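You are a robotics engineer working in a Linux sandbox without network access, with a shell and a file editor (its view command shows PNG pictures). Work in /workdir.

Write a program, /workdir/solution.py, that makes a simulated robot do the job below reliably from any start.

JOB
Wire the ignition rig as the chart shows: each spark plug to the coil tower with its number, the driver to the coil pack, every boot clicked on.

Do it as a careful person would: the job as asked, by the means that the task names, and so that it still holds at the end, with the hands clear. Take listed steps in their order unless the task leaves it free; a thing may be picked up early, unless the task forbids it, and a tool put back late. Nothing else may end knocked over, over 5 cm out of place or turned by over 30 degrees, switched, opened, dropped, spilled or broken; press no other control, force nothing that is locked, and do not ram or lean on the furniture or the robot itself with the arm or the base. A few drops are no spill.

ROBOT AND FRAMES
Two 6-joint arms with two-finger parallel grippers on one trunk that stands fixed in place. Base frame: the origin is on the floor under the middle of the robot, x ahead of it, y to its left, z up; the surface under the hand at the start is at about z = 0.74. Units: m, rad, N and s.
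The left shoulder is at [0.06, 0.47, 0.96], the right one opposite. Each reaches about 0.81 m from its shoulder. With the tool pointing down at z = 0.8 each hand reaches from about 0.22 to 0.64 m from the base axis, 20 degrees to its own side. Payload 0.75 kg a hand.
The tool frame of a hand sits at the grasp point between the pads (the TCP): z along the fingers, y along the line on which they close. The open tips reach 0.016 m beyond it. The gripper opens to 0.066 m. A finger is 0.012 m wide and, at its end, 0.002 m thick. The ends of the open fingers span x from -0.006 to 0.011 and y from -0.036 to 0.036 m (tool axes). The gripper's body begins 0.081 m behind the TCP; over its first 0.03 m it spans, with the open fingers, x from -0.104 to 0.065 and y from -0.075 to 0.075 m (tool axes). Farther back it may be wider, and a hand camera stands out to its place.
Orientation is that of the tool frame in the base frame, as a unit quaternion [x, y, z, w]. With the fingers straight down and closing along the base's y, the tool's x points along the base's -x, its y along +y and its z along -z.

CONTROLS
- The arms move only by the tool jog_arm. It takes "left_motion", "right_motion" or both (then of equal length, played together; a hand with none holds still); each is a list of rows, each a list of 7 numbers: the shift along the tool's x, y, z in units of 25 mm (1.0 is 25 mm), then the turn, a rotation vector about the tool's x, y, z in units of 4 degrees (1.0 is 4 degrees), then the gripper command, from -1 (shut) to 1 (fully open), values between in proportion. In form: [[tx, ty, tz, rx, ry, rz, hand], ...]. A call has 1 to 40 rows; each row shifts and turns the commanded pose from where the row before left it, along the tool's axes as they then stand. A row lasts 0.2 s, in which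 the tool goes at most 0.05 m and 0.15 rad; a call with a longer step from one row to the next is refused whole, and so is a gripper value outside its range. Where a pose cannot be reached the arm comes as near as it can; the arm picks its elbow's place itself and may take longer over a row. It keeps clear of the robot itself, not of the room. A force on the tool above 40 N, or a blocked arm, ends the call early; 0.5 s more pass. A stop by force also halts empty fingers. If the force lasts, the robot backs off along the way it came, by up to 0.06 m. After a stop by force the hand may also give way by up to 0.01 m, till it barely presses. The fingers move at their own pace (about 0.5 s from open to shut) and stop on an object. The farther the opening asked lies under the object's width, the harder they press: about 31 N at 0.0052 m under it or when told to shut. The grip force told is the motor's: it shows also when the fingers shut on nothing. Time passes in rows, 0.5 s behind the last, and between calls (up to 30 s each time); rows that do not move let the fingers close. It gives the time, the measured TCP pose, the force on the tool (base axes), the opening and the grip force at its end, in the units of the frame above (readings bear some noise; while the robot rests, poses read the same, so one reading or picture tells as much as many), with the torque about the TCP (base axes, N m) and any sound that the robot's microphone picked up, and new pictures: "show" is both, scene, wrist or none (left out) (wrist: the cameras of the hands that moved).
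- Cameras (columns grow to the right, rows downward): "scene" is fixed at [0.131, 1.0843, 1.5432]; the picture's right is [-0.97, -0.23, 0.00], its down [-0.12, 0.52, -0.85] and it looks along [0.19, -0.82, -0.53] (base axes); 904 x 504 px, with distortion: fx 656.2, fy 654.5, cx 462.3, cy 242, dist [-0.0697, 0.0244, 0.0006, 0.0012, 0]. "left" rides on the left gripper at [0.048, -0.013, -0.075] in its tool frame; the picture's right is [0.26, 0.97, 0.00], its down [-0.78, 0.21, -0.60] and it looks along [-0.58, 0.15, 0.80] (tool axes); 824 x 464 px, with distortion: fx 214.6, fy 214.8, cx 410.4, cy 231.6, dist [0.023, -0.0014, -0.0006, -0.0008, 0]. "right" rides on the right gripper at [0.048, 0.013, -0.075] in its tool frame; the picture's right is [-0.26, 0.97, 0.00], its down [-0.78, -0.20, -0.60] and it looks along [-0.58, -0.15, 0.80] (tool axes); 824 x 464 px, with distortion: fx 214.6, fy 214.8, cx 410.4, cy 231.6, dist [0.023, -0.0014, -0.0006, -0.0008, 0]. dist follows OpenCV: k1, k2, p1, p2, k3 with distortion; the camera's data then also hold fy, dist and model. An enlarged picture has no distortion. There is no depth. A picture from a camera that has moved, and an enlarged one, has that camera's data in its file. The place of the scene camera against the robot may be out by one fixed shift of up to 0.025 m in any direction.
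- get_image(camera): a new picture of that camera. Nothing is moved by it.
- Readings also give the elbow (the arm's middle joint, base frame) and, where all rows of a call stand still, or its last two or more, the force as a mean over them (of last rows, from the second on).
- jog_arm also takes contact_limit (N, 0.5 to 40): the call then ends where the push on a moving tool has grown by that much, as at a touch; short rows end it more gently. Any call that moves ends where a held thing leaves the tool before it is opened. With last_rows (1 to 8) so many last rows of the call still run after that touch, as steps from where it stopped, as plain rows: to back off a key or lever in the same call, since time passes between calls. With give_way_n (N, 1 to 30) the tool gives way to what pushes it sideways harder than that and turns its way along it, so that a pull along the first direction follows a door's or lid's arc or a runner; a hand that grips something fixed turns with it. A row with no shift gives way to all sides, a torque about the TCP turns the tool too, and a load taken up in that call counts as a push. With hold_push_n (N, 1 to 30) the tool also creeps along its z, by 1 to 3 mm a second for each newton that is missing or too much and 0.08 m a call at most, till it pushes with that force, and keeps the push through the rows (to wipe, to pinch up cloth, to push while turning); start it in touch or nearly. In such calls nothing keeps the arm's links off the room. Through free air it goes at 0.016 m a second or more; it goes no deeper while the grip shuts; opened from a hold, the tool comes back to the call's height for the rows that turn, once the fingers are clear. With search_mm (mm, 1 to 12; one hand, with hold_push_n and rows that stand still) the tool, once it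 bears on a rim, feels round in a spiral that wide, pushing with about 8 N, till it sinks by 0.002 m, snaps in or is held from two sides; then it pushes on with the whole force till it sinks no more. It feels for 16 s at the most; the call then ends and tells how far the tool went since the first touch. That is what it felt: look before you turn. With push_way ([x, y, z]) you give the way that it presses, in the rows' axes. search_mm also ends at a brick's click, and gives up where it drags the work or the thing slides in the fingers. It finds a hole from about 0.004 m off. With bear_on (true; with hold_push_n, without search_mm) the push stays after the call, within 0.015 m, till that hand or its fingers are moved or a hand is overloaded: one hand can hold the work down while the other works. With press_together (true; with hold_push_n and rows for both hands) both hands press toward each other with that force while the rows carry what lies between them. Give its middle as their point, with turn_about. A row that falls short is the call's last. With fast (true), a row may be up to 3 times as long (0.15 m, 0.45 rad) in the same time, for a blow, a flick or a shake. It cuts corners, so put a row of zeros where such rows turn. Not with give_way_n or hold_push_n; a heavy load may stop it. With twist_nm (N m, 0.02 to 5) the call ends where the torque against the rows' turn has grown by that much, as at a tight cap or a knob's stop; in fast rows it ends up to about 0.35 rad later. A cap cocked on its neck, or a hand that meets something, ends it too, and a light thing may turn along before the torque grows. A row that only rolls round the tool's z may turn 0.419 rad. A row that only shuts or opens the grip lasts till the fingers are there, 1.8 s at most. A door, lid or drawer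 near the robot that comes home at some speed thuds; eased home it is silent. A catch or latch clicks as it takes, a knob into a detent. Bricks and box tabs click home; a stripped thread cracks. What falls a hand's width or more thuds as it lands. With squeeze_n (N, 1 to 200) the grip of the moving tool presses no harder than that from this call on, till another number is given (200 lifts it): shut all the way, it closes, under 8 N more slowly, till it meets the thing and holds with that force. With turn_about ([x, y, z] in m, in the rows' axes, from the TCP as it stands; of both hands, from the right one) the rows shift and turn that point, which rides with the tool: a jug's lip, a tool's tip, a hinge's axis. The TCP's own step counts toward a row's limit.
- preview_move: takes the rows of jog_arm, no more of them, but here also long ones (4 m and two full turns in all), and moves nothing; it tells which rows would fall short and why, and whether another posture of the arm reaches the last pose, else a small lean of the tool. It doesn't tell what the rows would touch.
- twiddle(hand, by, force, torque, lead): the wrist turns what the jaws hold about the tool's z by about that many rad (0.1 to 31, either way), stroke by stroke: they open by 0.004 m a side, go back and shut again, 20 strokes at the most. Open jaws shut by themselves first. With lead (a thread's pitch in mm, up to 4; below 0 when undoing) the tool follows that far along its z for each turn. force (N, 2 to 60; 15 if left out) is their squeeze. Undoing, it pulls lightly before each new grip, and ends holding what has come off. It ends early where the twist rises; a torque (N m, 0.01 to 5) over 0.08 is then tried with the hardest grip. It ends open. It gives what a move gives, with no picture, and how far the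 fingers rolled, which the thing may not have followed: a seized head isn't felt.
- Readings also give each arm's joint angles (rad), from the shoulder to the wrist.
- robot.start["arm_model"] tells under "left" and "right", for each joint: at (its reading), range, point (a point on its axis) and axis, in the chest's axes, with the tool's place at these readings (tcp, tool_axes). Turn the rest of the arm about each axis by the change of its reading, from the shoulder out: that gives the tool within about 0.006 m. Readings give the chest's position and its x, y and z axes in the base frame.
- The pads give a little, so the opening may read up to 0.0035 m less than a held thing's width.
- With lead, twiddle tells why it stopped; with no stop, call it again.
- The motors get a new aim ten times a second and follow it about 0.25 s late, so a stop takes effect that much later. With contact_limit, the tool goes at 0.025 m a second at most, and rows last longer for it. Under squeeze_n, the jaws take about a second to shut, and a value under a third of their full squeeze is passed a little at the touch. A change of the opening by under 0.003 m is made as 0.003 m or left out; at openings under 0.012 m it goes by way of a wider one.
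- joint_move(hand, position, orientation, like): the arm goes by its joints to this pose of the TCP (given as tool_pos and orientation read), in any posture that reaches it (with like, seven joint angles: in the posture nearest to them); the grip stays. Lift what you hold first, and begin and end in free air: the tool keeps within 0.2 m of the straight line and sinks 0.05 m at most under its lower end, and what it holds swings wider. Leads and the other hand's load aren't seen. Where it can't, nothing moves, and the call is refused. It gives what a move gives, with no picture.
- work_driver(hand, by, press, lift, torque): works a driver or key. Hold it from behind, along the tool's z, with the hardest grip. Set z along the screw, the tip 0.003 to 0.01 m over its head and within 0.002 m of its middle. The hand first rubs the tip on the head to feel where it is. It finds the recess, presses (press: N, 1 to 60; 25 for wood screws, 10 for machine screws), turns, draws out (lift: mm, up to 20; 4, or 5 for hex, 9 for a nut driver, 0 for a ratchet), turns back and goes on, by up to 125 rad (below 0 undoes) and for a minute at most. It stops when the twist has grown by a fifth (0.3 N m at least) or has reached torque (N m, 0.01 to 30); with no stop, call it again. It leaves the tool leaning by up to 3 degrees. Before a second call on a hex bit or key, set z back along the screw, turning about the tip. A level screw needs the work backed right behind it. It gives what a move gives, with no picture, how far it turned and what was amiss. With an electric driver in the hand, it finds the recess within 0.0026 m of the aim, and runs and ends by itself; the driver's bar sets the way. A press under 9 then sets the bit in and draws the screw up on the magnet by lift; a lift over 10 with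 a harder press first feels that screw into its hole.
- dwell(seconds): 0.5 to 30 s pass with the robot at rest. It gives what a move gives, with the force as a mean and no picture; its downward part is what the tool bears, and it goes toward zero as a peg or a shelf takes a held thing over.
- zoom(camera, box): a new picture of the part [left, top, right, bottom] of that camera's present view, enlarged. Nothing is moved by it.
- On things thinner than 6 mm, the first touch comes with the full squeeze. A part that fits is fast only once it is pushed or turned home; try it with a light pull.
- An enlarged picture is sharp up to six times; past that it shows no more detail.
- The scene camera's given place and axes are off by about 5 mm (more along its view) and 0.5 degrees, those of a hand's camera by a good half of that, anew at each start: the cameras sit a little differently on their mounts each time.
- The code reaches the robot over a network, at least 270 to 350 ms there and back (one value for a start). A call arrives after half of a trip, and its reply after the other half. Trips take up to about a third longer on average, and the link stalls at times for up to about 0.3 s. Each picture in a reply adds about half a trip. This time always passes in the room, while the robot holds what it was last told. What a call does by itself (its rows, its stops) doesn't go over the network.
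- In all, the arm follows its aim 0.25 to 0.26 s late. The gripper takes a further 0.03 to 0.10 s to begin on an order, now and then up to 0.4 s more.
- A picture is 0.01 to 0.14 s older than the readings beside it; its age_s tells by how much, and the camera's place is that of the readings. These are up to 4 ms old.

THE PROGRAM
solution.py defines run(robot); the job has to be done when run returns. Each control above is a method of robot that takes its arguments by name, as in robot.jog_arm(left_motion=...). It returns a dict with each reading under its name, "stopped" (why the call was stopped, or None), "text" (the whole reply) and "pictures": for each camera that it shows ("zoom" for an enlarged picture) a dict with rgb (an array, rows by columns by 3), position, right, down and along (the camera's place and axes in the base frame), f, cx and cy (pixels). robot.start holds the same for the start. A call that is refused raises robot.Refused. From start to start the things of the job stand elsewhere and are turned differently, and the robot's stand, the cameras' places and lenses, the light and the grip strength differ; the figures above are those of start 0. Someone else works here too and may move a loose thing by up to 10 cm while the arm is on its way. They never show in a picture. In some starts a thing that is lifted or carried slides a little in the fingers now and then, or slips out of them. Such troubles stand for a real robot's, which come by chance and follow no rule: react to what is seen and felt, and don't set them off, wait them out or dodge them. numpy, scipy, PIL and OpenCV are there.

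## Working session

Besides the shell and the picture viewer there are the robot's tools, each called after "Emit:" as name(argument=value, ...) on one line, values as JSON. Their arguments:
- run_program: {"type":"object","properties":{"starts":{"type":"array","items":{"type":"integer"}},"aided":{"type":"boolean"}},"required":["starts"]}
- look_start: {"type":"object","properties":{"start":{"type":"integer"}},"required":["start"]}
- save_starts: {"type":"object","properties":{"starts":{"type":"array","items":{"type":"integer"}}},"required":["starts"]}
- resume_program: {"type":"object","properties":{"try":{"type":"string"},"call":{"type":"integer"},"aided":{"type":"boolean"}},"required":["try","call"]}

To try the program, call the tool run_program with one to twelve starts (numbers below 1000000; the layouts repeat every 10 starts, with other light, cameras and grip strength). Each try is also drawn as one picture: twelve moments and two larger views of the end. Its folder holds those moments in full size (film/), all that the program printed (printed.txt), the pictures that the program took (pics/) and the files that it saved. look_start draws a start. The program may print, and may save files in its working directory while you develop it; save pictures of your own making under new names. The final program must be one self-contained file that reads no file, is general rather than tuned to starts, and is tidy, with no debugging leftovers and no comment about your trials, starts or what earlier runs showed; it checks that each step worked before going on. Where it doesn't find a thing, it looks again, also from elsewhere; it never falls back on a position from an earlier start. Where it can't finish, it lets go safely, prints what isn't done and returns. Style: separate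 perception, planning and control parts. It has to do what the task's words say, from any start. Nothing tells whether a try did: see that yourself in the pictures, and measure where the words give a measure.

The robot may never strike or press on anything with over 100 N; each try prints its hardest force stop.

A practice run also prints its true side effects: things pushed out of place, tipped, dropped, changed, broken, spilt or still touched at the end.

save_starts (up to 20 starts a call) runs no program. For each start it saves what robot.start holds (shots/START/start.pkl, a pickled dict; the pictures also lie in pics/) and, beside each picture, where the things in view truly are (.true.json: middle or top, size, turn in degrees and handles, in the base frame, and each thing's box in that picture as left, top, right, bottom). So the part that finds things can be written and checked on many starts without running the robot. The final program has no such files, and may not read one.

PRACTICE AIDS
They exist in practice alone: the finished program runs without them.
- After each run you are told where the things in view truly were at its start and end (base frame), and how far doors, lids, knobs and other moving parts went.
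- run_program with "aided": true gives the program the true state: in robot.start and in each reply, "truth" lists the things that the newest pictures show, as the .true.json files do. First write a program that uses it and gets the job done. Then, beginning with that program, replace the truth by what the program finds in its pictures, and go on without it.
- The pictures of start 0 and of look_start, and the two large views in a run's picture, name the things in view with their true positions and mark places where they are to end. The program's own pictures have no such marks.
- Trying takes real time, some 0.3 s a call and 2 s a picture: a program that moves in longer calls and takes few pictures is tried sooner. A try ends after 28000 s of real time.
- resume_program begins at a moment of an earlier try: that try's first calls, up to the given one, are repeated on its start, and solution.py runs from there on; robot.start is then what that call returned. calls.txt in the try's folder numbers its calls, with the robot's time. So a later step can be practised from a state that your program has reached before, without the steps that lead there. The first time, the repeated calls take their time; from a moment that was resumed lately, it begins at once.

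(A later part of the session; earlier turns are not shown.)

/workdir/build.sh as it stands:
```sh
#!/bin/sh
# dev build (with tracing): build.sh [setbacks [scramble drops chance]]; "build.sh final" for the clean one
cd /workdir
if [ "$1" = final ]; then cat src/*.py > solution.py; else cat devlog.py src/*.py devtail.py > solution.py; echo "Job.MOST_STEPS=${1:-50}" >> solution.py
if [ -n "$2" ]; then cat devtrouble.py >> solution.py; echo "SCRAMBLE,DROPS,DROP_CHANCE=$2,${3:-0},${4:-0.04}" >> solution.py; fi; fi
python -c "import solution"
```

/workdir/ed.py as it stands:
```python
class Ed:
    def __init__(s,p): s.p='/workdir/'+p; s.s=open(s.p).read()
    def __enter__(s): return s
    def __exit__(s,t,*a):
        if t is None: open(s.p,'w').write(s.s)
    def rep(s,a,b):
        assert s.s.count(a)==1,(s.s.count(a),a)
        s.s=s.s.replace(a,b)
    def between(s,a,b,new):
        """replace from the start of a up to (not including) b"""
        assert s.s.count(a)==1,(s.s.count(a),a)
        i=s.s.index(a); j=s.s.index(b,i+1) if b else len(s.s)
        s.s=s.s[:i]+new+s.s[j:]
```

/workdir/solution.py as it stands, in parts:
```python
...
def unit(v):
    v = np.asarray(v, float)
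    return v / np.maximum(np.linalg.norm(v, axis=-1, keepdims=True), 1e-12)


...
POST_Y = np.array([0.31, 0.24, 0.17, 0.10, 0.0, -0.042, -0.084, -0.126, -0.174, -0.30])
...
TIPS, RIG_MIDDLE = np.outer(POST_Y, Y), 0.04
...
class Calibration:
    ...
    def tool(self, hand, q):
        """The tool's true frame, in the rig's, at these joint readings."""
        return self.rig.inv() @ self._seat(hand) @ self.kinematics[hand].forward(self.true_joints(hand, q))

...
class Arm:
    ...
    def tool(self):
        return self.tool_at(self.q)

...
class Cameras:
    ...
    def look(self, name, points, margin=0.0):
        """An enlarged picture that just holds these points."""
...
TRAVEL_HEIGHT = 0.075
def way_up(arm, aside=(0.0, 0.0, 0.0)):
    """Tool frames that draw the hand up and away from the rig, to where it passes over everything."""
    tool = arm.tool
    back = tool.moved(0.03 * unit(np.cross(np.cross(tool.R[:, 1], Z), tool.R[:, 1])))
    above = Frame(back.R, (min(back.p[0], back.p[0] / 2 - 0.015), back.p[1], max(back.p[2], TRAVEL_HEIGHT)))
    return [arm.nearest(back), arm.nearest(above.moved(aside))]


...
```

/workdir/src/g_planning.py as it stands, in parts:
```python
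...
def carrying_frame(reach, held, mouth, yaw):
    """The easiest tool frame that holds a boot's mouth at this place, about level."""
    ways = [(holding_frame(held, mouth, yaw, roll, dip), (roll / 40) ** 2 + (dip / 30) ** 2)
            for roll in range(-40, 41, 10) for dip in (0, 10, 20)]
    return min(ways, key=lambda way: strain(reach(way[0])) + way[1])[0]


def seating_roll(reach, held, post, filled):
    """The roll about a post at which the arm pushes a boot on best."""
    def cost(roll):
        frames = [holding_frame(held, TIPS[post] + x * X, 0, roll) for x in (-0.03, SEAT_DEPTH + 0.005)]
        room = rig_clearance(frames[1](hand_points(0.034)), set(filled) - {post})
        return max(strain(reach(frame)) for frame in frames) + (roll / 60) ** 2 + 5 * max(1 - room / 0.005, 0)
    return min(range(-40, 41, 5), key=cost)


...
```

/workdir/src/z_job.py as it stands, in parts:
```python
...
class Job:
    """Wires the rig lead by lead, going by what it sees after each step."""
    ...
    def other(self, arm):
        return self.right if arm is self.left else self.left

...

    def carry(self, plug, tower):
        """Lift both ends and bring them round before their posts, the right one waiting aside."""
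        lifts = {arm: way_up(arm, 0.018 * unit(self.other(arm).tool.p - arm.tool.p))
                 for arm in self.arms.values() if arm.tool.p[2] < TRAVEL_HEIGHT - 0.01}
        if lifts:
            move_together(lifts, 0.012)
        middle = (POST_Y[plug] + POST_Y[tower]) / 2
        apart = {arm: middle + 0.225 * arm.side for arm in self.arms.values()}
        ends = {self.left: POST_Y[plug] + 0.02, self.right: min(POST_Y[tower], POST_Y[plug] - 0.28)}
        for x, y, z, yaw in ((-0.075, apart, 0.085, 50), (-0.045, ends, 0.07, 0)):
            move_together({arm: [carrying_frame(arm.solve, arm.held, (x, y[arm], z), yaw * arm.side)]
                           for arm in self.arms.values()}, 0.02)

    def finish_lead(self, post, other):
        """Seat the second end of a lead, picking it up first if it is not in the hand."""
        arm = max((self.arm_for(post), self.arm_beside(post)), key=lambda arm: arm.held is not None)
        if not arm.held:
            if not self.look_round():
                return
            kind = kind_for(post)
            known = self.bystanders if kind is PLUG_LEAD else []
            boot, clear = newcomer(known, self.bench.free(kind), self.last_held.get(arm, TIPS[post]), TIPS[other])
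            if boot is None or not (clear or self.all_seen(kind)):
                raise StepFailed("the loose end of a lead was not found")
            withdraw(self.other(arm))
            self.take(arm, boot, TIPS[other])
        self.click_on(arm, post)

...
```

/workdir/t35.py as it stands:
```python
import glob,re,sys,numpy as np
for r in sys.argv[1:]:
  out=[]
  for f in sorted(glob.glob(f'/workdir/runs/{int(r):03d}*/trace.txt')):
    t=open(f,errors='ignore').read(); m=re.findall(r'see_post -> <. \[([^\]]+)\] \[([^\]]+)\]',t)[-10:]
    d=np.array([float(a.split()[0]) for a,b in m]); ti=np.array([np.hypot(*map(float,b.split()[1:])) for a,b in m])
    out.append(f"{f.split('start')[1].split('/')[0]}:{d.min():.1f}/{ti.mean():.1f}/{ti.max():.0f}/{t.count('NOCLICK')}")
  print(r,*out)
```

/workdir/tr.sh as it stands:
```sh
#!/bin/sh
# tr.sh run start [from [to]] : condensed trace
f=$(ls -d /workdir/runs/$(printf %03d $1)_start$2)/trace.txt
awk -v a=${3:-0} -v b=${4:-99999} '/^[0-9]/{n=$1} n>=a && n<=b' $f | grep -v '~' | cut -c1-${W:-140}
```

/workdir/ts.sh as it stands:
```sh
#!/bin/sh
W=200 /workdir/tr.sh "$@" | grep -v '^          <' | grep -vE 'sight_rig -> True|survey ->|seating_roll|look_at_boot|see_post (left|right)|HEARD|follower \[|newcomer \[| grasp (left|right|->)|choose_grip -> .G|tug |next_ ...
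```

Emit:
run_program(starts=[120,121,122,123,124,125,126,127,128,129,136,134])

```text
start 120: the program ran to its end; ended at 936 s after 641 calls; force stops 0; side effects: none; picture: runs/023_start120/film.png
truly, at the start (base frame, m): blue lead middle [0.249, -0.032, 0.745]; blue lead boot middle [0.271, 0.24, 0.749], turned -4.0 degrees; blue lead boot middle [0.228, -0.304, 0.749], turned 175.0 degrees; blue lead middle [0.386, -0.098, 0.745]; blue lead boot middle [0.432, 0.171, 0.75], turned 176.0 degrees; blue lead boot middle [0.351, -0.369, 0.749], turned -6.0 degrees; blue lead middle [0.372, 0.071, 0.745]; blue lead boot middle [0.391, 0.344, 0.749], turned -4.0 degrees; blue lead boot middle [0.353, -0.201, 0.749], turned 176.0 degrees; blue lead middle [0.426, 0.074, 0.745]; blue lead boot middle [0.435, 0.347, 0.749], turned -2.0 degrees; blue lead boot middle [0.413, -0.199, 0.749], turned 171.0 degrees; yellow lead middle [0.445, -0.148, 0.746]; yellow lead boot middle [0.442, 0.015, 0.751], turned -179.0 degrees; yellow lead boot middle [0.449, -0.311, 0.751], turned -179.0 degrees
truly, at the end (base frame, m): blue lead middle [0.365, 0.145, 0.775]; blue lead boot middle [0.486, 0.3, 0.792], turned 92.0 degrees; blue lead boot middle [0.487, -0.01, 0.792], turned -92.0 degrees; blue lead middle [0.348, 0.019, 0.768]; blue lead boot middle [0.487, 0.09, 0.792], turned 85.0 degrees; blue lead boot middle [0.487, -0.052, 0.792], turned -93.0 degrees; blue lead middle [0.378, 0.045, 0.772]; blue lead boot middle [0.486, 0.229, 0.792], turned 87.0 degrees; blue lead boot middle [0.487, -0.136, 0.792], turned -99.0 degrees; blue lead middle [0.36, 0.033, 0.762]; blue lead boot middle [0.486, 0.16, 0.792], turned 72.0 degrees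; blue lead boot middle [0.487, -0.094, 0.792], turned -101.0 degrees; yellow lead middle [0.403, -0.25, 0.779]; yellow lead boot middle [0.486, -0.184, 0.791], turned -79.0 degrees; yellow lead boot middle [0.487, -0.31, 0.792], turned -97.0 degrees
Setback: the boot slipped in the right hand.
The rig is wired: all ten boots clicked on and were seen to sit home.

start 121: the program ran to its end; ended at 1066 s after 752 calls; force stops 0; side effects: none; picture: runs/023_start121/film.png
truly, at the start (base frame, m): blue lead middle [0.27, 0.099, 0.745]; blue lead boot middle [0.282, 0.372, 0.749], turned -2.0 degrees; blue lead boot middle [0.258, -0.173, 0.749], turned 177.0 degrees; blue lead middle [0.302, -0.012, 0.745]; blue lead boot middle [0.327, 0.26, 0.749], turned -6.0 degrees; blue lead boot middle [0.276, -0.284, 0.749], turned 175.0 degrees; blue lead middle [0.378, 0.135, 0.745]; blue lead boot middle [0.414, 0.406, 0.749], turned -10.0 degrees; blue lead boot middle [0.353, -0.137, 0.749], turned 173.0 degrees; blue lead middle [0.394, -0.022, 0.745]; blue lead boot middle [0.436, 0.247, 0.749], turned -12.0 degrees; blue lead boot middle [0.369, -0.294, 0.749], turned 175.0 degrees; yellow lead middle [0.467, -0.155, 0.746]; yellow lead boot middle [0.464, 0.008, 0.751], turned -179.0 degrees; yellow lead boot middle [0.47, -0.318, 0.751], turned -179.0 degrees
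truly, at the end (base frame, m): blue lead middle [0.366, 0.197, 0.774]; blue lead boot middle [0.487, 0.35, 0.792], turned 91.0 degrees; blue lead boot middle [0.486, 0.041, 0.792], turned 86.0 degrees; blue lead middle [0.357, 0.081, 0.767]; blue lead boot middle [0.487, 0.21, 0.792], turned 83.0 degrees; blue lead middle [0.381, 0.095, 0.766]; blue lead boot middle [0.486, 0.279, 0.792], turned 97.0 degrees; blue lead boot middle [0.487, -0.086, 0.792], turned -109.0 degrees; blue lead middle [0.352, 0.073, 0.763]; blue lead boot middle [0.486, 0.141, 0.791], turned 52.0 degrees; blue lead boot middle [0.487, -0.003, 0.792], turned -93.0 degrees; yellow lead middle [0.402, -0.199, 0.782]; yellow lead boot middle [0.487, -0.134, 0.792], turned -105.0 degrees; yellow lead boot middle [0.486, -0.26, 0.792], turned -97.0 degrees
Setback: the boot slipped in the left hand.
The rig is wired: all ten boots clicked on and were seen to sit home.

start 122: the program ran to its end; ended at 877 s after 625 calls; force stops 0; side effects: none; picture: runs/023_start122/film.png
truly, at the start (base frame, m): blue lead middle [0.265, -0.033, 0.745]; blue lead boot middle [0.264, 0.24, 0.749], turned 0.0 degrees; blue lead boot middle [0.267, -0.306, 0.749], turned 180.0 degrees; blue lead middle [0.314, 0.089, 0.745]; blue lead boot middle [0.319, 0.362, 0.749], turned -1.0 degrees; blue lead boot middle [0.308, -0.184, 0.749], turned 179.0 degrees; blue lead middle [0.347, 0.017, 0.745]; blue lead boot middle [0.347, 0.289, 0.749], turned 0.0 degrees; blue lead boot middle [0.347, -0.257, 0.749], turned -180.0 degrees; blue lead middle [0.466, 0.099, 0.745]; blue lead boot middle [0.467, 0.372, 0.749], turned 0.0 degrees; blue lead boot middle [0.466, -0.174, 0.749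], turned 180.0 degrees; yellow lead middle [0.438, -0.143, 0.746]; yellow lead boot middle [0.442, 0.019, 0.751], turned 179.0 degrees; yellow lead boot middle [0.434, -0.307, 0.751], turned 179.0 degrees
truly, at the end (base frame, m): blue lead middle [0.365, 0.146, 0.776]; blue lead boot middle [0.486, 0.3, 0.792], turned 89.0 degrees; blue lead boot middle [0.487, -0.01, 0.792], turned -128.0 degrees; blue lead middle [0.357, 0.037, 0.77]; blue lead boot middle [0.487, 0.16, 0.792], turned 89.0 degrees; blue lead boot middle [0.487, -0.094, 0.792], turned -93.0 degrees; blue lead middle [0.381, 0.045, 0.767]; blue lead boot middle [0.487, 0.23, 0.792], turned 93.0 degrees; blue lead boot middle [0.487, -0.136, 0.792], turned -97.0 degrees; blue lead middle [0.353, 0.018, 0.767]; blue lead boot middle [0.486, 0.091, 0.792], turned 87.0 degrees; blue lead boot middle [0.487, -0.052, 0.792], turned 96.0 degrees; yellow lead middle [0.402, -0.245, 0.798]; yellow lead boot middle [0.486, -0.184, 0.793], turned -82.0 degrees; yellow lead boot middle [0.487, -0.31, 0.793], turned -95.0 degrees
The rig is wired: all ten boots clicked on and were seen to sit home.

start 123: the program ran to its end; ended at 871 s after 627 calls; force stops 2, the hardest at 40 N; side effects: none; picture: runs/023_start123/film.png
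truly, at the start (base frame, m): blue lead middle [0.384, -0.051, 0.745]; blue lead boot middle [0.418, 0.221, 0.749], turned -6.0 degrees; blue lead boot middle [0.353, -0.322, 0.749], turned 173.0 degrees; blue lead middle [0.287, -0.001, 0.745]; blue lead boot middle [0.307, 0.271, 0.749], turned -5.0 degrees; blue lead boot middle [0.265, -0.273, 0.749], turned 176.0 degrees; blue lead middle [0.331, 0.103, 0.745]; blue lead boot middle [0.318, 0.375, 0.749], turned 6.0 degrees; blue lead boot middle [0.314, -0.169, 0.749], turned 172.0 degrees; blue lead middle [0.415, 0.037, 0.745]; blue lead boot middle [0.443, 0.309, 0.749], turned -6.0 degrees; blue lead boot middle [0.386, -0.234, 0.749], turned 173.0 degrees; yellow lead middle [0.455, -0.047, 0.746]; yellow lead boot middle [0.432, 0.114, 0.751], turned -173.0 degrees; yellow lead boot middle [0.478, -0.209, 0.751], turned -172.0 degrees
truly, at the end (base frame, m): blue lead middle [0.363, 0.053, 0.764]; blue lead boot middle [0.487, 0.14, 0.792], turned 88.0 degrees; blue lead boot middle [0.487, -0.002, 0.792], turned -93.0 degrees; blue lead middle [0.378, 0.097, 0.775]; blue lead boot middle [0.486, 0.28, 0.792], turned 87.0 degrees; blue lead boot middle [0.487, -0.086, 0.792], turned -93.0 degrees; blue lead middle [0.365, 0.197, 0.773]; blue lead boot middle [0.487, 0.35, 0.792], turned 88.0 degrees; blue lead boot middle [0.486, 0.04, 0.79], turned -99.0 degrees; blue lead middle [0.36, 0.067, 0.763]; blue lead boot middle [0.486, 0.21, 0.792], turned 82.0 degrees; blue lead boot middle [0.487, -0.044, 0.791], turned -112.0 degrees; yellow lead middle [0.403, -0.2, 0.78]; yellow lead boot middle [0.487, -0.134, 0.792], turned -86.0 degrees; yellow lead boot middle [0.487, -0.26, 0.792], turned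 -95.0 degrees
The rig is wired: all ten boots clicked on and were seen to sit home.

start 124: the program ran to its end; ended at 1004 s after 689 calls; force stops 0; side effects: none; picture: runs/023_start124/film.png
truly, at the start (base frame, m): blue lead middle [0.313, -0.002, 0.745]; blue lead boot middle [0.31, 0.272, 0.749], turned 1.0 degrees; blue lead boot middle [0.316, -0.274, 0.749], turned -180.0 degrees; blue lead middle [0.371, 0.026, 0.745]; blue lead boot middle [0.346, 0.298, 0.749], turned 5.0 degrees; blue lead boot middle [0.394, -0.246, 0.749], turned -175.0 degrees; blue lead middle [0.461, 0.2, 0.745]; blue lead boot middle [0.392, 0.464, 0.749], turned 15.0 degrees; blue lead boot middle [0.53, -0.064, 0.749], turned 15.0 degrees; blue lead middle [0.464, -0.08, 0.745]; blue lead boot middle [0.44, 0.192, 0.749], turned 5.0 degrees; blue lead boot middle [0.489, -0.352, 0.749], turned -175.0 degrees; yellow lead middle [0.54, -0.068, 0.752]; yellow lead boot middle [0.547, 0.095, 0.751], turned 172.0 degrees; yellow lead boot middle [0.549, -0.23, 0.751], turned 8.0 degrees
truly, at the end (base frame, m): blue lead middle [0.416, 0.197, 0.774]; blue lead boot middle [0.537, 0.35, 0.792], turned 87.0 degrees; blue lead boot middle [0.537, 0.04, 0.792], turned -92.0 degrees; blue lead middle [0.398, 0.066, 0.767]; blue lead boot middle [0.537, 0.14, 0.792], turned -66.0 degrees; blue lead boot middle [0.536, -0.003, 0.791], turned -94.0 degrees; blue lead middle [0.43, 0.097, 0.772]; blue lead boot middle [0.537, 0.279, 0.791], turned -96.0 degrees; blue lead middle [0.41, 0.083, 0.765]; blue lead boot middle [0.537, 0.21, 0.792], turned 89.0 degrees; blue lead boot middle [0.537, -0.044, 0.792], turned -119.0 degrees; yellow lead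 middle [0.451, -0.2, 0.792]; yellow lead boot middle [0.537, -0.134, 0.792], turned 96.0 degrees; yellow lead boot middle [0.536, -0.26, 0.792], turned -79.0 degrees
The rig is wired: all ten boots clicked on and were seen to sit home.

start 125: the program ran to its end; ended at 897 s after 609 calls; force stops 0; side effects: none; picture: runs/023_start125/film.png
truly, at the start (base frame, m): blue lead middle [0.264, 0.061, 0.745]; blue lead boot middle [0.276, 0.334, 0.749], turned -2.0 degrees; blue lead boot middle [0.252, -0.211, 0.749], turned 170.0 degrees; blue lead middle [0.307, -0.05, 0.745]; blue lead boot middle [0.297, 0.223, 0.749], turned 2.0 degrees; blue lead boot middle [0.315, -0.323, 0.749], turned -178.0 degrees; blue lead middle [0.381, 0.111, 0.747]; blue lead boot middle [0.45, 0.373, 0.749], turned -2.0 degrees; blue lead boot middle [0.261, -0.132, 0.757], turned 65.0 degrees; blue lead middle [0.351, 0.044, 0.745]; blue lead boot middle [0.332, 0.315, 0.749], turned 0.0 degrees; blue lead boot middle [0.419, -0.218, 0.749], turned -159.0 degrees; yellow lead middle [0.456, -0.056, 0.746]; yellow lead boot middle [0.451, 0.107, 0.751], turned -179.0 degrees; yellow lead boot middle [0.459, -0.219, 0.751], turned -179.0 degrees
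truly, at the end (base frame, m): blue lead middle [0.366, 0.195, 0.772]; blue lead boot middle [0.487, 0.35, 0.791], turned 81.0 degrees; blue lead boot middle [0.487, 0.039, 0.792], turned -96.0 degrees; blue lead middle [0.379, 0.097, 0.772]; blue lead boot middle [0.487, 0.28, 0.792], turned 84.0 degrees; blue lead boot middle [0.487, -0.086, 0.792], turned -96.0 degrees; blue lead middle [0.35, 0.078, 0.767]; blue lead boot middle [0.486, 0.141, 0.792], turned 74.0 degrees; blue lead boot middle [0.487, -0.002, 0.792], turned -91.0 degrees; blue lead middle [0.36, 0.084, 0.762]; blue lead boot middle [0.487, 0.21, 0.792], turned 81.0 degrees; blue lead boot middle [0.487, -0.044, 0.792], turned -95.0 degrees; yellow lead middle [0.403, -0.2, 0.78]; yellow lead boot middle [0.487, -0.134, 0.792], turned -75.0 degrees; yellow lead boot middle [0.487, -0.26, 0.792], turned -97.0 degrees
The rig is wired: all ten boots clicked on and were seen to sit home.

start 126: the program ran to its end; ended at 853 s after 606 calls; force stops 0; side effects: none; picture: runs/023_start126/film.png
truly, at the start (base frame, m): blue lead middle [0.294, 0.009, 0.745]; blue lead boot middle [0.294, 0.283, 0.749], turned 0.0 degrees; blue lead boot middle [0.294, -0.263, 0.749], turned 180.0 degrees; blue lead middle [0.342, -0.071, 0.745]; blue lead boot middle [0.335, 0.202, 0.749], turned 1.0 degrees; blue lead boot middle [0.348, -0.344, 0.749], turned -179.0 degrees; blue lead middle [0.478, -0.038, 0.745]; blue lead boot middle [0.501, 0.234, 0.749], turned -5.0 degrees; blue lead boot middle [0.466, -0.311, 0.749], turned 179.0 degrees; blue lead middle [0.401, 0.049, 0.745]; blue lead boot middle [0.381, 0.321, 0.749], turned 6.0 degrees; blue lead boot middle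 [0.392, -0.223, 0.749], turned 170.0 degrees; yellow lead middle [0.522, -0.136, 0.746]; yellow lead boot middle [0.522, 0.027, 0.751], turned 180.0 degrees; yellow lead boot middle [0.521, -0.299, 0.751], turned -180.0 degrees
truly, at the end (base frame, m): blue lead middle [0.415, 0.196, 0.775]; blue lead boot middle [0.537, 0.35, 0.791], turned 81.0 degrees; blue lead boot middle [0.536, 0.04, 0.792], turned -94.0 degrees; blue lead middle [0.406, 0.082, 0.77]; blue lead boot middle [0.537, 0.21, 0.792], turned 83.0 degrees; blue lead boot middle [0.537, -0.044, 0.792], turned -96.0 degrees; blue lead middle [0.401, 0.078, 0.764]; blue lead boot middle [0.537, 0.14, 0.792], turned 87.0 degrees; blue lead boot middle [0.536, -0.003, 0.791], turned -96.0 degrees; blue lead middle [0.431, 0.097, 0.765]; blue lead boot middle [0.537, 0.28, 0.791], turned 84.0 degrees; blue lead boot middle [0.537, -0.086, 0.791], turned -111.0 degrees; yellow lead middle [0.453, -0.2, 0.78]; yellow lead boot middle [0.537, -0.134, 0.792], turned 84.0 degrees; yellow lead boot middle [0.536, -0.26, 0.792], turned -110.0 degrees
The rig is wired: all ten boots clicked on and were seen to sit home.

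start 127: the program ran to its end; ended at 874 s after 624 calls; force stops 0; side effects: none; picture: runs/023_start127/film.png
truly, at the start (base frame, m): blue lead middle [0.299, -0.158, 0.745]; blue lead boot middle [0.29, 0.115, 0.749], turned 2.0 degrees; blue lead boot middle [0.309, -0.431, 0.749], turned -178.0 degrees; blue lead middle [0.373, -0.154, 0.745]; blue lead boot middle [0.374, 0.12, 0.749], turned 0.0 degrees; blue lead boot middle [0.374, -0.427, 0.749], turned -177.0 degrees; blue lead middle [0.442, 0.065, 0.747]; blue lead boot middle [0.438, 0.331, 0.749], turned -11.0 degrees; blue lead boot middle [0.529, -0.188, 0.751], turned -98.0 degrees; blue lead middle [0.47, -0.071, 0.745]; blue lead boot middle [0.465, 0.201, 0.749], turned -4.0 degrees; blue lead boot middle [0.521, -0.337, 0.749], turned -162.0 degrees; yellow lead middle [0.496, -0.099, 0.746]; yellow lead boot middle [0.481, 0.063, 0.751], turned -179.0 degrees; yellow lead boot middle [0.517, -0.261, 0.751], turned -171.0 degrees
truly, at the end (base frame, m): blue lead middle [0.414, 0.094, 0.774]; blue lead boot middle [0.536, 0.25, 0.792], turned 81.0 degrees; blue lead boot middle [0.536, -0.06, 0.792], turned 104.0 degrees; blue lead middle [0.427, -0.003, 0.777]; blue lead boot middle [0.536, 0.179, 0.791], turned 86.0 degrees; blue lead boot middle [0.537, -0.186, 0.792], turned 120.0 degrees; blue lead middle [0.408, -0.015, 0.768]; blue lead boot middle [0.536, 0.11, 0.792], turned 91.0 degrees; blue lead boot middle [0.537, -0.144, 0.792], turned 172.0 degrees; blue lead middle [0.402, -0.03, 0.763]; blue lead boot middle [0.536, 0.04, 0.791], turned -40.0 degrees; blue lead boot middle [0.537, -0.102, 0.792], turned -114.0 degrees; yellow lead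 middle [0.452, -0.3, 0.781]; yellow lead boot middle [0.536, -0.234, 0.792], turned -86.0 degrees; yellow lead boot middle [0.536, -0.36, 0.792], turned 102.0 degrees
The rig is wired: all ten boots clicked on and were seen to sit home.

start 128: the program ran to its end; ended at 922 s after 631 calls; force stops 0; side effects: none; picture: runs/023_start128/film.png
truly, at the start (base frame, m): blue lead middle [0.256, 0.061, 0.745]; blue lead boot middle [0.258, 0.335, 0.749], turned 0.0 degrees; blue lead boot middle [0.255, -0.211, 0.749], turned 179.0 degrees; blue lead middle [0.41, -0.194, 0.745]; blue lead boot middle [0.436, 0.078, 0.751], turned -173.0 degrees; blue lead boot middle [0.388, -0.466, 0.749], turned 174.0 degrees; blue lead middle [0.351, 0.006, 0.745]; blue lead boot middle [0.328, 0.277, 0.749], turned 5.0 degrees; blue lead boot middle [0.374, -0.267, 0.749], turned -175.0 degrees; blue lead middle [0.437, 0.003, 0.745]; blue lead boot middle [0.402, 0.273, 0.749], turned 3.0 degrees; blue lead boot middle [0.481, -0.266, 0.749], turned -174.0 degrees; yellow lead middle [0.472, -0.133, 0.759]; yellow lead boot middle [0.506, 0.019, 0.802], turned 38.0 degrees; yellow lead boot middle [0.448, -0.292, 0.751], turned 168.0 degrees
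truly, at the end (base frame, m): blue lead middle [0.365, 0.095, 0.772]; blue lead boot middle [0.487, 0.25, 0.792], turned 84.0 degrees; blue lead boot middle [0.486, -0.06, 0.792], turned -95.0 degrees; blue lead middle [0.348, -0.032, 0.766]; blue lead boot middle [0.487, 0.04, 0.792], turned 82.0 degrees; blue lead boot middle [0.487, -0.102, 0.792], turned 124.0 degrees; blue lead middle [0.381, -0.005, 0.766]; blue lead boot middle [0.487, 0.18, 0.792], turned 87.0 degrees; blue lead boot middle [0.487, -0.186, 0.792], turned -108.0 degrees; blue lead middle [0.359, -0.018, 0.765]; blue lead boot middle [0.487, 0.11, 0.792], turned -38.0 degrees; blue lead boot middle [0.486, -0.144, 0.792], turned 92.0 degrees; yellow lead middle [0.403, -0.305, 0.78]; yellow lead boot middle [0.486, -0.234, 0.792], turned -88.0 degrees; yellow lead boot middle [0.487, -0.36, 0.792], turned -90.0 degrees
The rig is wired: all ten boots clicked on and were seen to sit home.

start 129: the program ran to its end; ended at 895 s after 619 calls; force stops 0; side effects: none; picture: runs/023_start129/film.png
truly, at the start (base frame, m): blue lead middle [0.248, 0.078, 0.745]; blue lead boot middle [0.243, 0.351, 0.749], turned 1.0 degrees; blue lead boot middle [0.254, -0.195, 0.749], turned -179.0 degrees; blue lead middle [0.298, 0.081, 0.745]; blue lead boot middle [0.299, 0.354, 0.749], turned 0.0 degrees; blue lead boot middle [0.297, -0.192, 0.749], turned 180.0 degrees; blue lead middle [0.343, 0.071, 0.745]; blue lead boot middle [0.347, 0.344, 0.749], turned -1.0 degrees; blue lead boot middle [0.34, -0.202, 0.749], turned 179.0 degrees; blue lead middle [0.413, 0.078, 0.745]; blue lead boot middle [0.444, 0.349, 0.749], turned -6.0 degrees; blue lead boot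 middle [0.383, -0.194, 0.749], turned 173.0 degrees; yellow lead middle [0.473, -0.046, 0.746]; yellow lead boot middle [0.46, 0.116, 0.751], turned -175.0 degrees; yellow lead boot middle [0.486, -0.209, 0.751], turned -175.0 degrees
truly, at the end (base frame, m): blue lead middle [0.366, 0.196, 0.774]; blue lead boot middle [0.487, 0.35, 0.792], turned 83.0 degrees; blue lead middle [0.377, 0.095, 0.776]; blue lead boot middle [0.487, 0.279, 0.792], turned 90.0 degrees; blue lead boot middle [0.487, -0.086, 0.792], turned -99.0 degrees; blue lead middle [0.357, 0.086, 0.767]; blue lead boot middle [0.486, 0.21, 0.791], turned 75.0 degrees; blue lead boot middle [0.487, -0.044, 0.791], turned -99.0 degrees; blue lead middle [0.353, 0.073, 0.763]; blue lead boot middle [0.487, 0.14, 0.792], turned 77.0 degrees; blue lead boot middle [0.487, -0.002, 0.792], turned -93.0 degrees; yellow lead middle [0.403, -0.2, 0.781]; yellow lead boot middle [0.487, -0.134, 0.792], turned -79.0 degrees; yellow lead boot middle [0.487, -0.26, 0.792], turned -95.0 degrees
The rig is wired: all ten boots clicked on and were seen to sit home.

start 136: the program ran to its end; ended at 925 s after 659 calls; force stops 0; side effects: none; picture: runs/023_start136/film.png
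truly, at the start (base frame, m): blue lead middle [0.294, 0.009, 0.745]; blue lead boot middle [0.294, 0.283, 0.749], turned 0.0 degrees; blue lead boot middle [0.294, -0.263, 0.749], turned 180.0 degrees; blue lead middle [0.342, -0.071, 0.745]; blue lead boot middle [0.335, 0.202, 0.749], turned 1.0 degrees; blue lead boot middle [0.348, -0.344, 0.749], turned -179.0 degrees; blue lead middle [0.478, -0.038, 0.745]; blue lead boot middle [0.501, 0.234, 0.749], turned -5.0 degrees; blue lead boot middle [0.466, -0.311, 0.749], turned 179.0 degrees; blue lead middle [0.401, 0.049, 0.745]; blue lead boot middle [0.381, 0.321, 0.749], turned 6.0 degrees; blue lead boot middle [0.392, -0.223, 0.749], turned 170.0 degrees; yellow lead middle [0.522, -0.136, 0.746]; yellow lead boot middle [0.522, 0.027, 0.751], turned 180.0 degrees; yellow lead boot middle [0.521, -0.299, 0.751], turned -180.0 degrees
truly, at the end (base frame, m): blue lead middle [0.415, 0.195, 0.775]; blue lead boot middle [0.537, 0.35, 0.792], turned 85.0 degrees; blue lead boot middle [0.537, 0.039, 0.791], turned -92.0 degrees; blue lead middle [0.406, 0.082, 0.77]; blue lead boot middle [0.537, 0.21, 0.792], turned 80.0 degrees; blue lead boot middle [0.537, -0.044, 0.792], turned -93.0 degrees; blue lead middle [0.401, 0.078, 0.764]; blue lead boot middle [0.537, 0.14, 0.792], turned 86.0 degrees; blue lead boot middle [0.537, -0.002, 0.792], turned -91.0 degrees; blue lead middle [0.431, 0.098, 0.767]; blue lead boot middle [0.537, 0.28, 0.792], turned 86.0 degrees; blue lead boot middle [0.536, -0.086, 0.792], turned -102.0 degrees; yellow lead middle [0.453, -0.2, 0.781]; yellow lead boot middle [0.537, -0.134, 0.792], turned 85.0 degrees; yellow lead boot middle [0.537, -0.26, 0.792], turned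 102.0 degrees
The rig is wired: all ten boots clicked on and were seen to sit home.

start 134: the program ran to its end; ended at 1004 s after 672 calls; force stops 0; side effects: none; picture: runs/023_start134/film.png
truly, at the start (base frame, m): blue lead middle [0.313, -0.002, 0.745]; blue lead boot middle [0.31, 0.272, 0.749], turned 1.0 degrees; blue lead boot middle [0.316, -0.274, 0.749], turned -180.0 degrees; blue lead middle [0.371, 0.026, 0.745]; blue lead boot middle [0.346, 0.298, 0.749], turned 5.0 degrees; blue lead boot middle [0.394, -0.246, 0.749], turned -175.0 degrees; blue lead middle [0.461, 0.2, 0.745]; blue lead boot middle [0.392, 0.464, 0.749], turned 15.0 degrees; blue lead boot middle [0.53, -0.064, 0.749], turned 15.0 degrees; blue lead middle [0.464, -0.08, 0.745]; blue lead boot middle [0.44, 0.192, 0.749], turned 5.0 degrees; blue lead boot middle [0.489, -0.352, 0.749], turned -175.0 degrees; yellow lead middle [0.54, -0.068, 0.752]; yellow lead boot middle [0.547, 0.095, 0.751], turned 172.0 degrees; yellow lead boot middle [0.549, -0.23, 0.751], turned 8.0 degrees
truly, at the end (base frame, m): blue lead middle [0.415, 0.197, 0.774]; blue lead boot middle [0.537, 0.35, 0.792], turned 87.0 degrees; blue lead boot middle [0.537, 0.04, 0.792], turned -93.0 degrees; blue lead middle [0.429, 0.095, 0.767]; blue lead boot middle [0.536, 0.279, 0.792], turned 99.0 degrees; blue lead boot middle [0.537, -0.086, 0.792], turned -94.0 degrees; blue lead middle [0.408, 0.085, 0.769]; blue lead boot middle [0.537, 0.21, 0.792], turned 85.0 degrees; blue lead boot middle [0.537, -0.044, 0.792], turned -92.0 degrees; blue lead middle [0.403, 0.076, 0.764]; blue lead boot middle [0.537, 0.141, 0.792], turned 86.0 degrees; blue lead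 boot middle [0.537, -0.003, 0.791], turned -94.0 degrees; yellow lead middle [0.451, -0.199, 0.787]; yellow lead boot middle [0.536, -0.134, 0.792], turned -85.0 degrees; yellow lead boot middle [0.536, -0.26, 0.792], turned -90.0 degrees
The rig is wired: all ten boots clicked on and were seen to sit home.
```

```bash
cd /workdir; cp -r src old23; python t35.py 23; for d in runs/023_*; do echo == $d; grep -E "STOP|NOCLICK|FAILED|HEARD [^s]" $d/trace.txt | cut -c1-130 ; done
```

```text
23 120:14.3/0.9/2/0 121:14.4/1.9/4/1 122:14.2/2.0/4/0 123:14.1/1.4/4/1 124:14.7/1.4/4/0 125:14.6/1.3/3/0 126:14.4/1.2/4/0 127:14.2/1.3/2/0 128:13.9/1.0/2/0 129:14.6/1.2/3/0 134:14.4/1.2/4/0 136:14.5/1.0/2/1
== runs/023_start120
212    FAILED the boot slipped in the right hand
== runs/023_start121
386    FAILED the boot slipped in the left hand
685    PUSH 4 NOCLICK steps 12 depth 15.9 push 16 reading 27 off 2.6 after [15.7  0.3 -0.9]
== runs/023_start122
== runs/023_start123
437    send -> STOP [11.2 -0.2 -1.7] [0.2 0.3] [13.1 22.2  3.3] [0. 0. 0. 0. 0. 0.] 0.7 stopped in row 1 (right hand): the force o
438    PUSH 4 NOCLICK steps 8 depth 11.2 push 9 reading 32 off 1.7 after [10.7 -0.4 -1. ]
454    send -> STOP [15.3  0.1 -0.9] [0.4 0.2] [12.6 20.2  4.4] [0. 0. 0. 0. 0. 0.] -1.0 stopped in row 1 (right hand): the force 
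== runs/023_start124
== runs/023_start125
== runs/023_start126
== runs/023_start127
71      HEARD thud
== runs/023_start128
== runs/023_start129
== runs/023_start134
== runs/023_start136
597    PUSH 5 NOCLICK steps 6 depth 15.6 push 8 reading 35 off 0.8 after [15.3  0.3  0.4]
```

View /workdir/runs/023_start123/film.png

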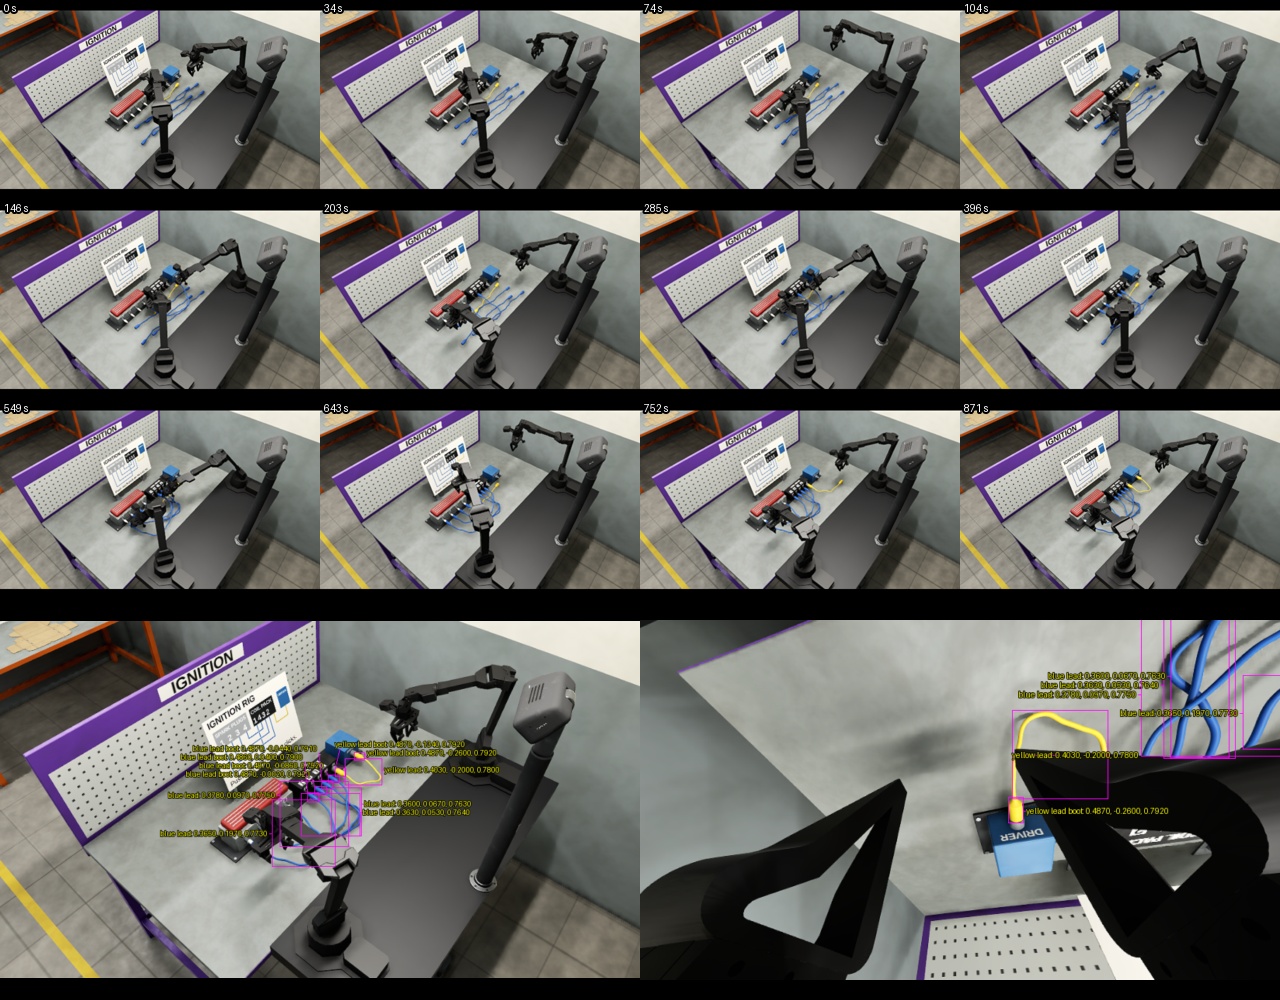

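```bash
cd /workdir && ./ts.sh 23 120 190 260; echo; ./ts.sh 23 121 365 480; echo; ./ts.sh 23 127 35 90
```

```text
203 PUSH 2 click
210 finish_lead 6 2
212 held -> True <b [-16 0 12] [-56 -1 12] 0.91> w=0.0179
212 FAILED the boot slipped in the right hand
216 held -> True <b [-16 0 12] [-56 -1 12] 0.88> w=0.0179
216 put_away right
221 lay_down -> <b [ -99 -276 -40] [ 3 -57 0] 1.00>
222 finish_lead 6 2
228 check_posts []
228 newcomer -> [<b [ -91 -276 -40] [ 21 -53 0] 0.98> True]
229 take right <b [ -91 -276 -40] [ 21 -53 0] 0.98>

370 follower -> <b [-211 321 -40] [ 3 57 0] 0.95>
370 take left <b [-211 321 -40] [ 3 57 0] 0.95>
381 carry 0 4
386 held -> True <b [-16 -0 14] [-55 1 14] 0.87> w=0.0178
386 FAILED the boot slipped in the left hand
388 held -> True <b [-16 -0 14] [-55 1 14] 0.87> w=0.0178
388 put_away left
393 lay_down -> <b [-103 327. -40] [-13 56 0] 1.00>
396 held -> True <b [-16. -0 14] [-56 -2 12] 0.78> w=0.0168
396 put_away right
401 lay_down -> <b [ -86 -276 -40] [ -4 -57 0] 1.00>
402 begin_plug_lead [[0 4]]
408 check_posts []
408 take right <b [ -73 -279. -40] [ 8 -57 0] 0.95>
418 held -> True <b [-12 -0. 18] [-50 -1 28] 0.85> w=0.0175
418 take_other_end right
427 follower -> <b [-155 269 -40] [-5 57 0] 0.93>
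427 take left <b [-155 269 -40] [-5 57 0] 0.93>
437 carry 0 4
469 PUSH 0 click
476 finish_lead 4 0

37 check_posts []
37 draw_driver_lead <y [ -22 -223 -38] [ 11 -56 0] 0.93> ..
53 lay_down -> <y [-217 -554 -38] [-26 -51 0] 1.00>
59 check_posts []
59 take right <y [-100. -204 -38] [17 55 0] 0.97>
69 held -> True <y [-11 0 18] [-49 0 29] 0.71> w=0.0218
75 lay_down -> <y [ 130 -475 -38] [55 16 0] 1.00>
75 begin_plug_lead [[0 4] [1 7] [2 6] [3 5]]
81 check_posts []
81 take left <b [-89 171 -40] [ 6 57 0] 0.91>
```

```bash
cd /workdir && cat > t40.py <<'E'
import glob,re,sys,numpy as np
for run in sys.argv[1:]:
    allv=[]; bad=[]
    for d in sorted(glob.glob(f'runs/{int(run):03d}_start*')):
        L=open(d+'/trace.txt').read().splitlines(); want=0; k=0
        for i,l in enumerate(L):
            if ' carry ' in l: want=2; k+=1
            m=re.search(r' seat (left|right) (\d)',l)
            if m and want:
                want-=1
                for l2 in L[i+1:i+5]:
                    h=re.search(r'held -> True <b \[(.*?)\] \[(.*?)\]',l2)
                    if h:
                        a=float(h[2].split()[2]); allv.append(a)
                        if abs(a-28)>4: bad.append((d.split('start')[1],l.split()[0],k,m[2],a))
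                        break
    print(run,len(allv),np.percentile(allv,[0,5,25,50,75,100]),bad)
E
python t40.py 14 16 19 20 21 22 23
```

```text
14 81 [ 5. 23. 28. 28. 28. 29.] [('32', '72', 1, '3', 23.0), ('33', '287', 3, '1', 23.0), ('34', '118', 1, '5', 23.0), ('37', '440', 4, '0', 5.0), ('38', '87', 1, '3', 23.0)]
16 80 [19. 23. 28. 28. 29. 32.] [('50', '82', 1, '3', 22.0), ('52', '69', 1, '3', 23.0), ('52', '103', 1, '5', 23.0), ('52', '415', 4, '4', 22.0), ('54', '141', 1, '5', 23.0), ('57', '310', 3, '1', 19.0), ('58', '89', 1, '3', 23.0)]
19 80 [23. 24. 28. 28. 29. 30.] [('82', '69', 1, '3', 23.0), ('87', '333', 3, '1', 23.0), ('88', '112', 1, '3', 23.0)]
20 75 [13. 21. 28. 28. 29. 32.] [('90', '277', 2, '6', 23.0), ('90', '345', 3, '1', 13.0), ('91', '245', 2, '2', 21.0), ('92', '135', 1, '3', 23.0), ('92', '170', 1, '5', 21.0), ('97', '181', 1, '3', 22.0), ('98', '220', 1, '3', 21.0), ('98', '580', 4, '4', 22.0), ('99', '169', 1, '5', 19.0)]
21 65 [-28.  22.  25.  28.  29.  31.] [('100', '293', 2, '6', 22.0), ('100', '398', 3, '7', 23.0), ('101', '159', 1, '3', 23.0), ('102', '135', 1, '3', 23.0), ('102', '167', 1, '5', 23.0), ('102', '445', 4, '0', 17.0), ('102', '476', 4, '4', 18.0), ('105', '451', 3, '7', 22.0), ('108', '195', 1, '3', 23.0), ('108', '400', 3, '1', 23.0), ('108', '575', 4, '4', -28.0), ('95', '292', 2, '2', 23.0)]
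22 80 [20. 24. 28. 28. 28. 30.] [('112', '69', 1, '3', 20.0), ('118', '112', 1, '3', 23.0), ('118', '320', 3, '1', 21.0)]
23 97 [12.  23.8 28.  28.  28.  29. ] [('120', '210', 2, '6', 12.0), ('121', '384', 4, '0', 14.0), ('127', '320', 3, '1', 20.0), ('128', '113', 1, '3', 23.0), ('134', '147', 1, '3', 23.0)]
```

```bash
cd /workdir && cat pv.py | head -30; python pv.py 23:121 368,396 4
```

```text
import sys
from tools import *
L=load(sys.argv[1]); ns=[int(a) for a in sys.argv[2].split(',')]
ims=pics(L,ns[0],ns[1]) if len(ns)==2 else sum([pics(L,n,n) for n in ns],[])
cols=int(sys.argv[3]) if len(sys.argv)>3 else 3
ims=[cv2.resize(i,(1500//cols,int(1500/cols*i.shape[0]/i.shape[1])),interpolation=cv2.INTER_AREA) for i in ims]
sheet(ims,cols,'view/a.jpg'); print(len(ims))
8
```

View /workdir/view/a.jpg

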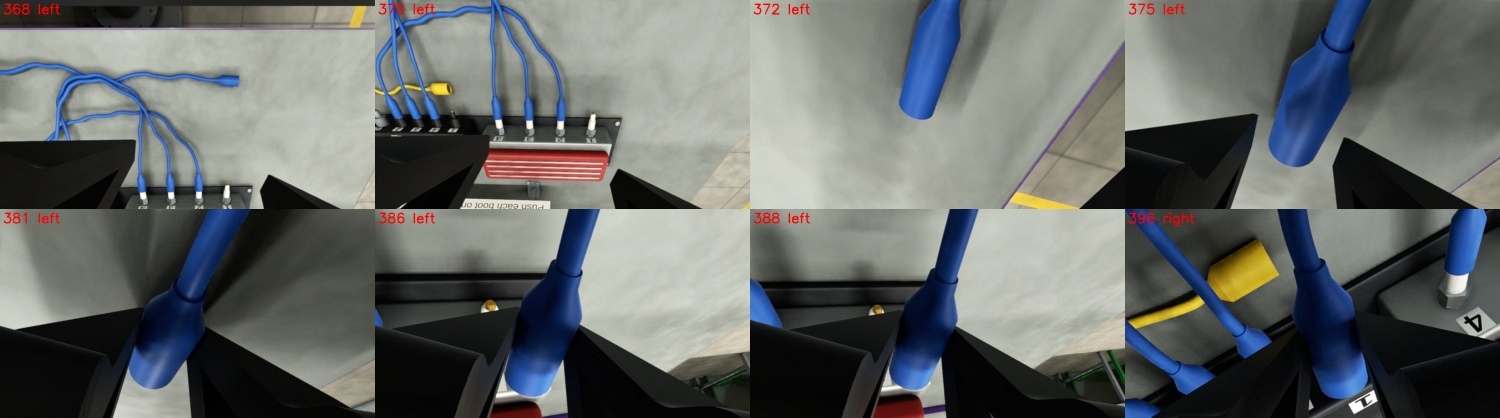

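```bash
cd /workdir && grep -n "RIG_MIDDLE =" -A1 src/*.py; python - <<'E'
from ed import Ed
with Ed('src/z_job.py') as e:
    e.between('    def carry(self, plug, tower):','    def finish_lead(','''    def carry(self, plug, tower):
        """Lift both ends of a lead and bring them round before their posts."""
        lifts = {arm: way_up(arm, 0.018 * unit(self.other(arm).tool.p - arm.tool.p))[:1 if self.clicked else 2]
                 for arm in self.arms.values() if arm.tool.p[2] < TRAVEL_HEIGHT - 0.01}
        if lifts:
            move_together(lifts, 0.012)
        for x, ys, z, yaw in carrying_stages(plug, tower, self.clicked):
            move_together({arm: [carrying_frame(arm.solve, arm.held, (x, y, z), yaw * arm.side)]
                           for arm, y in zip(self.arms.values(), ys)}, 0.02)

''')
with Ed('src/g_planning.py') as e:
    e.rep('''def seating_roll(''','''def carrying_stages(plug, tower, filled):
    """The way of a lead's mouths to a pair of posts, each stage as x, left and right y, z and yaw.

    The lead first bows out from under any seated loops. At the last stage its right end waits aside.
    """
    apart, left, right = np.array([0.225, -0.225]), POST_Y[plug], POST_Y[tower]
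    out = [(-0.14, RIG_MIDDLE + apart, 0.05, 40)] if filled else []
    return [*out, (-0.08, (left + right) / 2 + apart, 0.09, 45),
            (-0.045, (left + 0.02, min(right, left - 0.28)), 0.07, 0)]


def seating_roll(''')
E
cat > devsnap.py <<'E'

_carry=Job.carry
def _carry2(self,*a):
    global move_together
    mt=move_together
    def snap(): self.cameras.look('scene',np.array([(-.32,.36,-.05),(-.32,-.3,-.05),(0,.36,.05),(0,-.3,.1)]))
    def m(*a,**k): mt(*a,**k); snap()
    move_together=m
    try: _carry(self,*a)
    finally: move_together=mt
Job.carry=_carry2
E
./build.sh 50 && cat devsnap.py >> solution.py
```

```text
src/c_models.py:12:TIPS, RIG_MIDDLE = np.outer(POST_Y, Y), 0.04
src/c_models.py-13-BRASS, BRASS_RADIUS = TIPS + 0.0015 * X, 0.003
```

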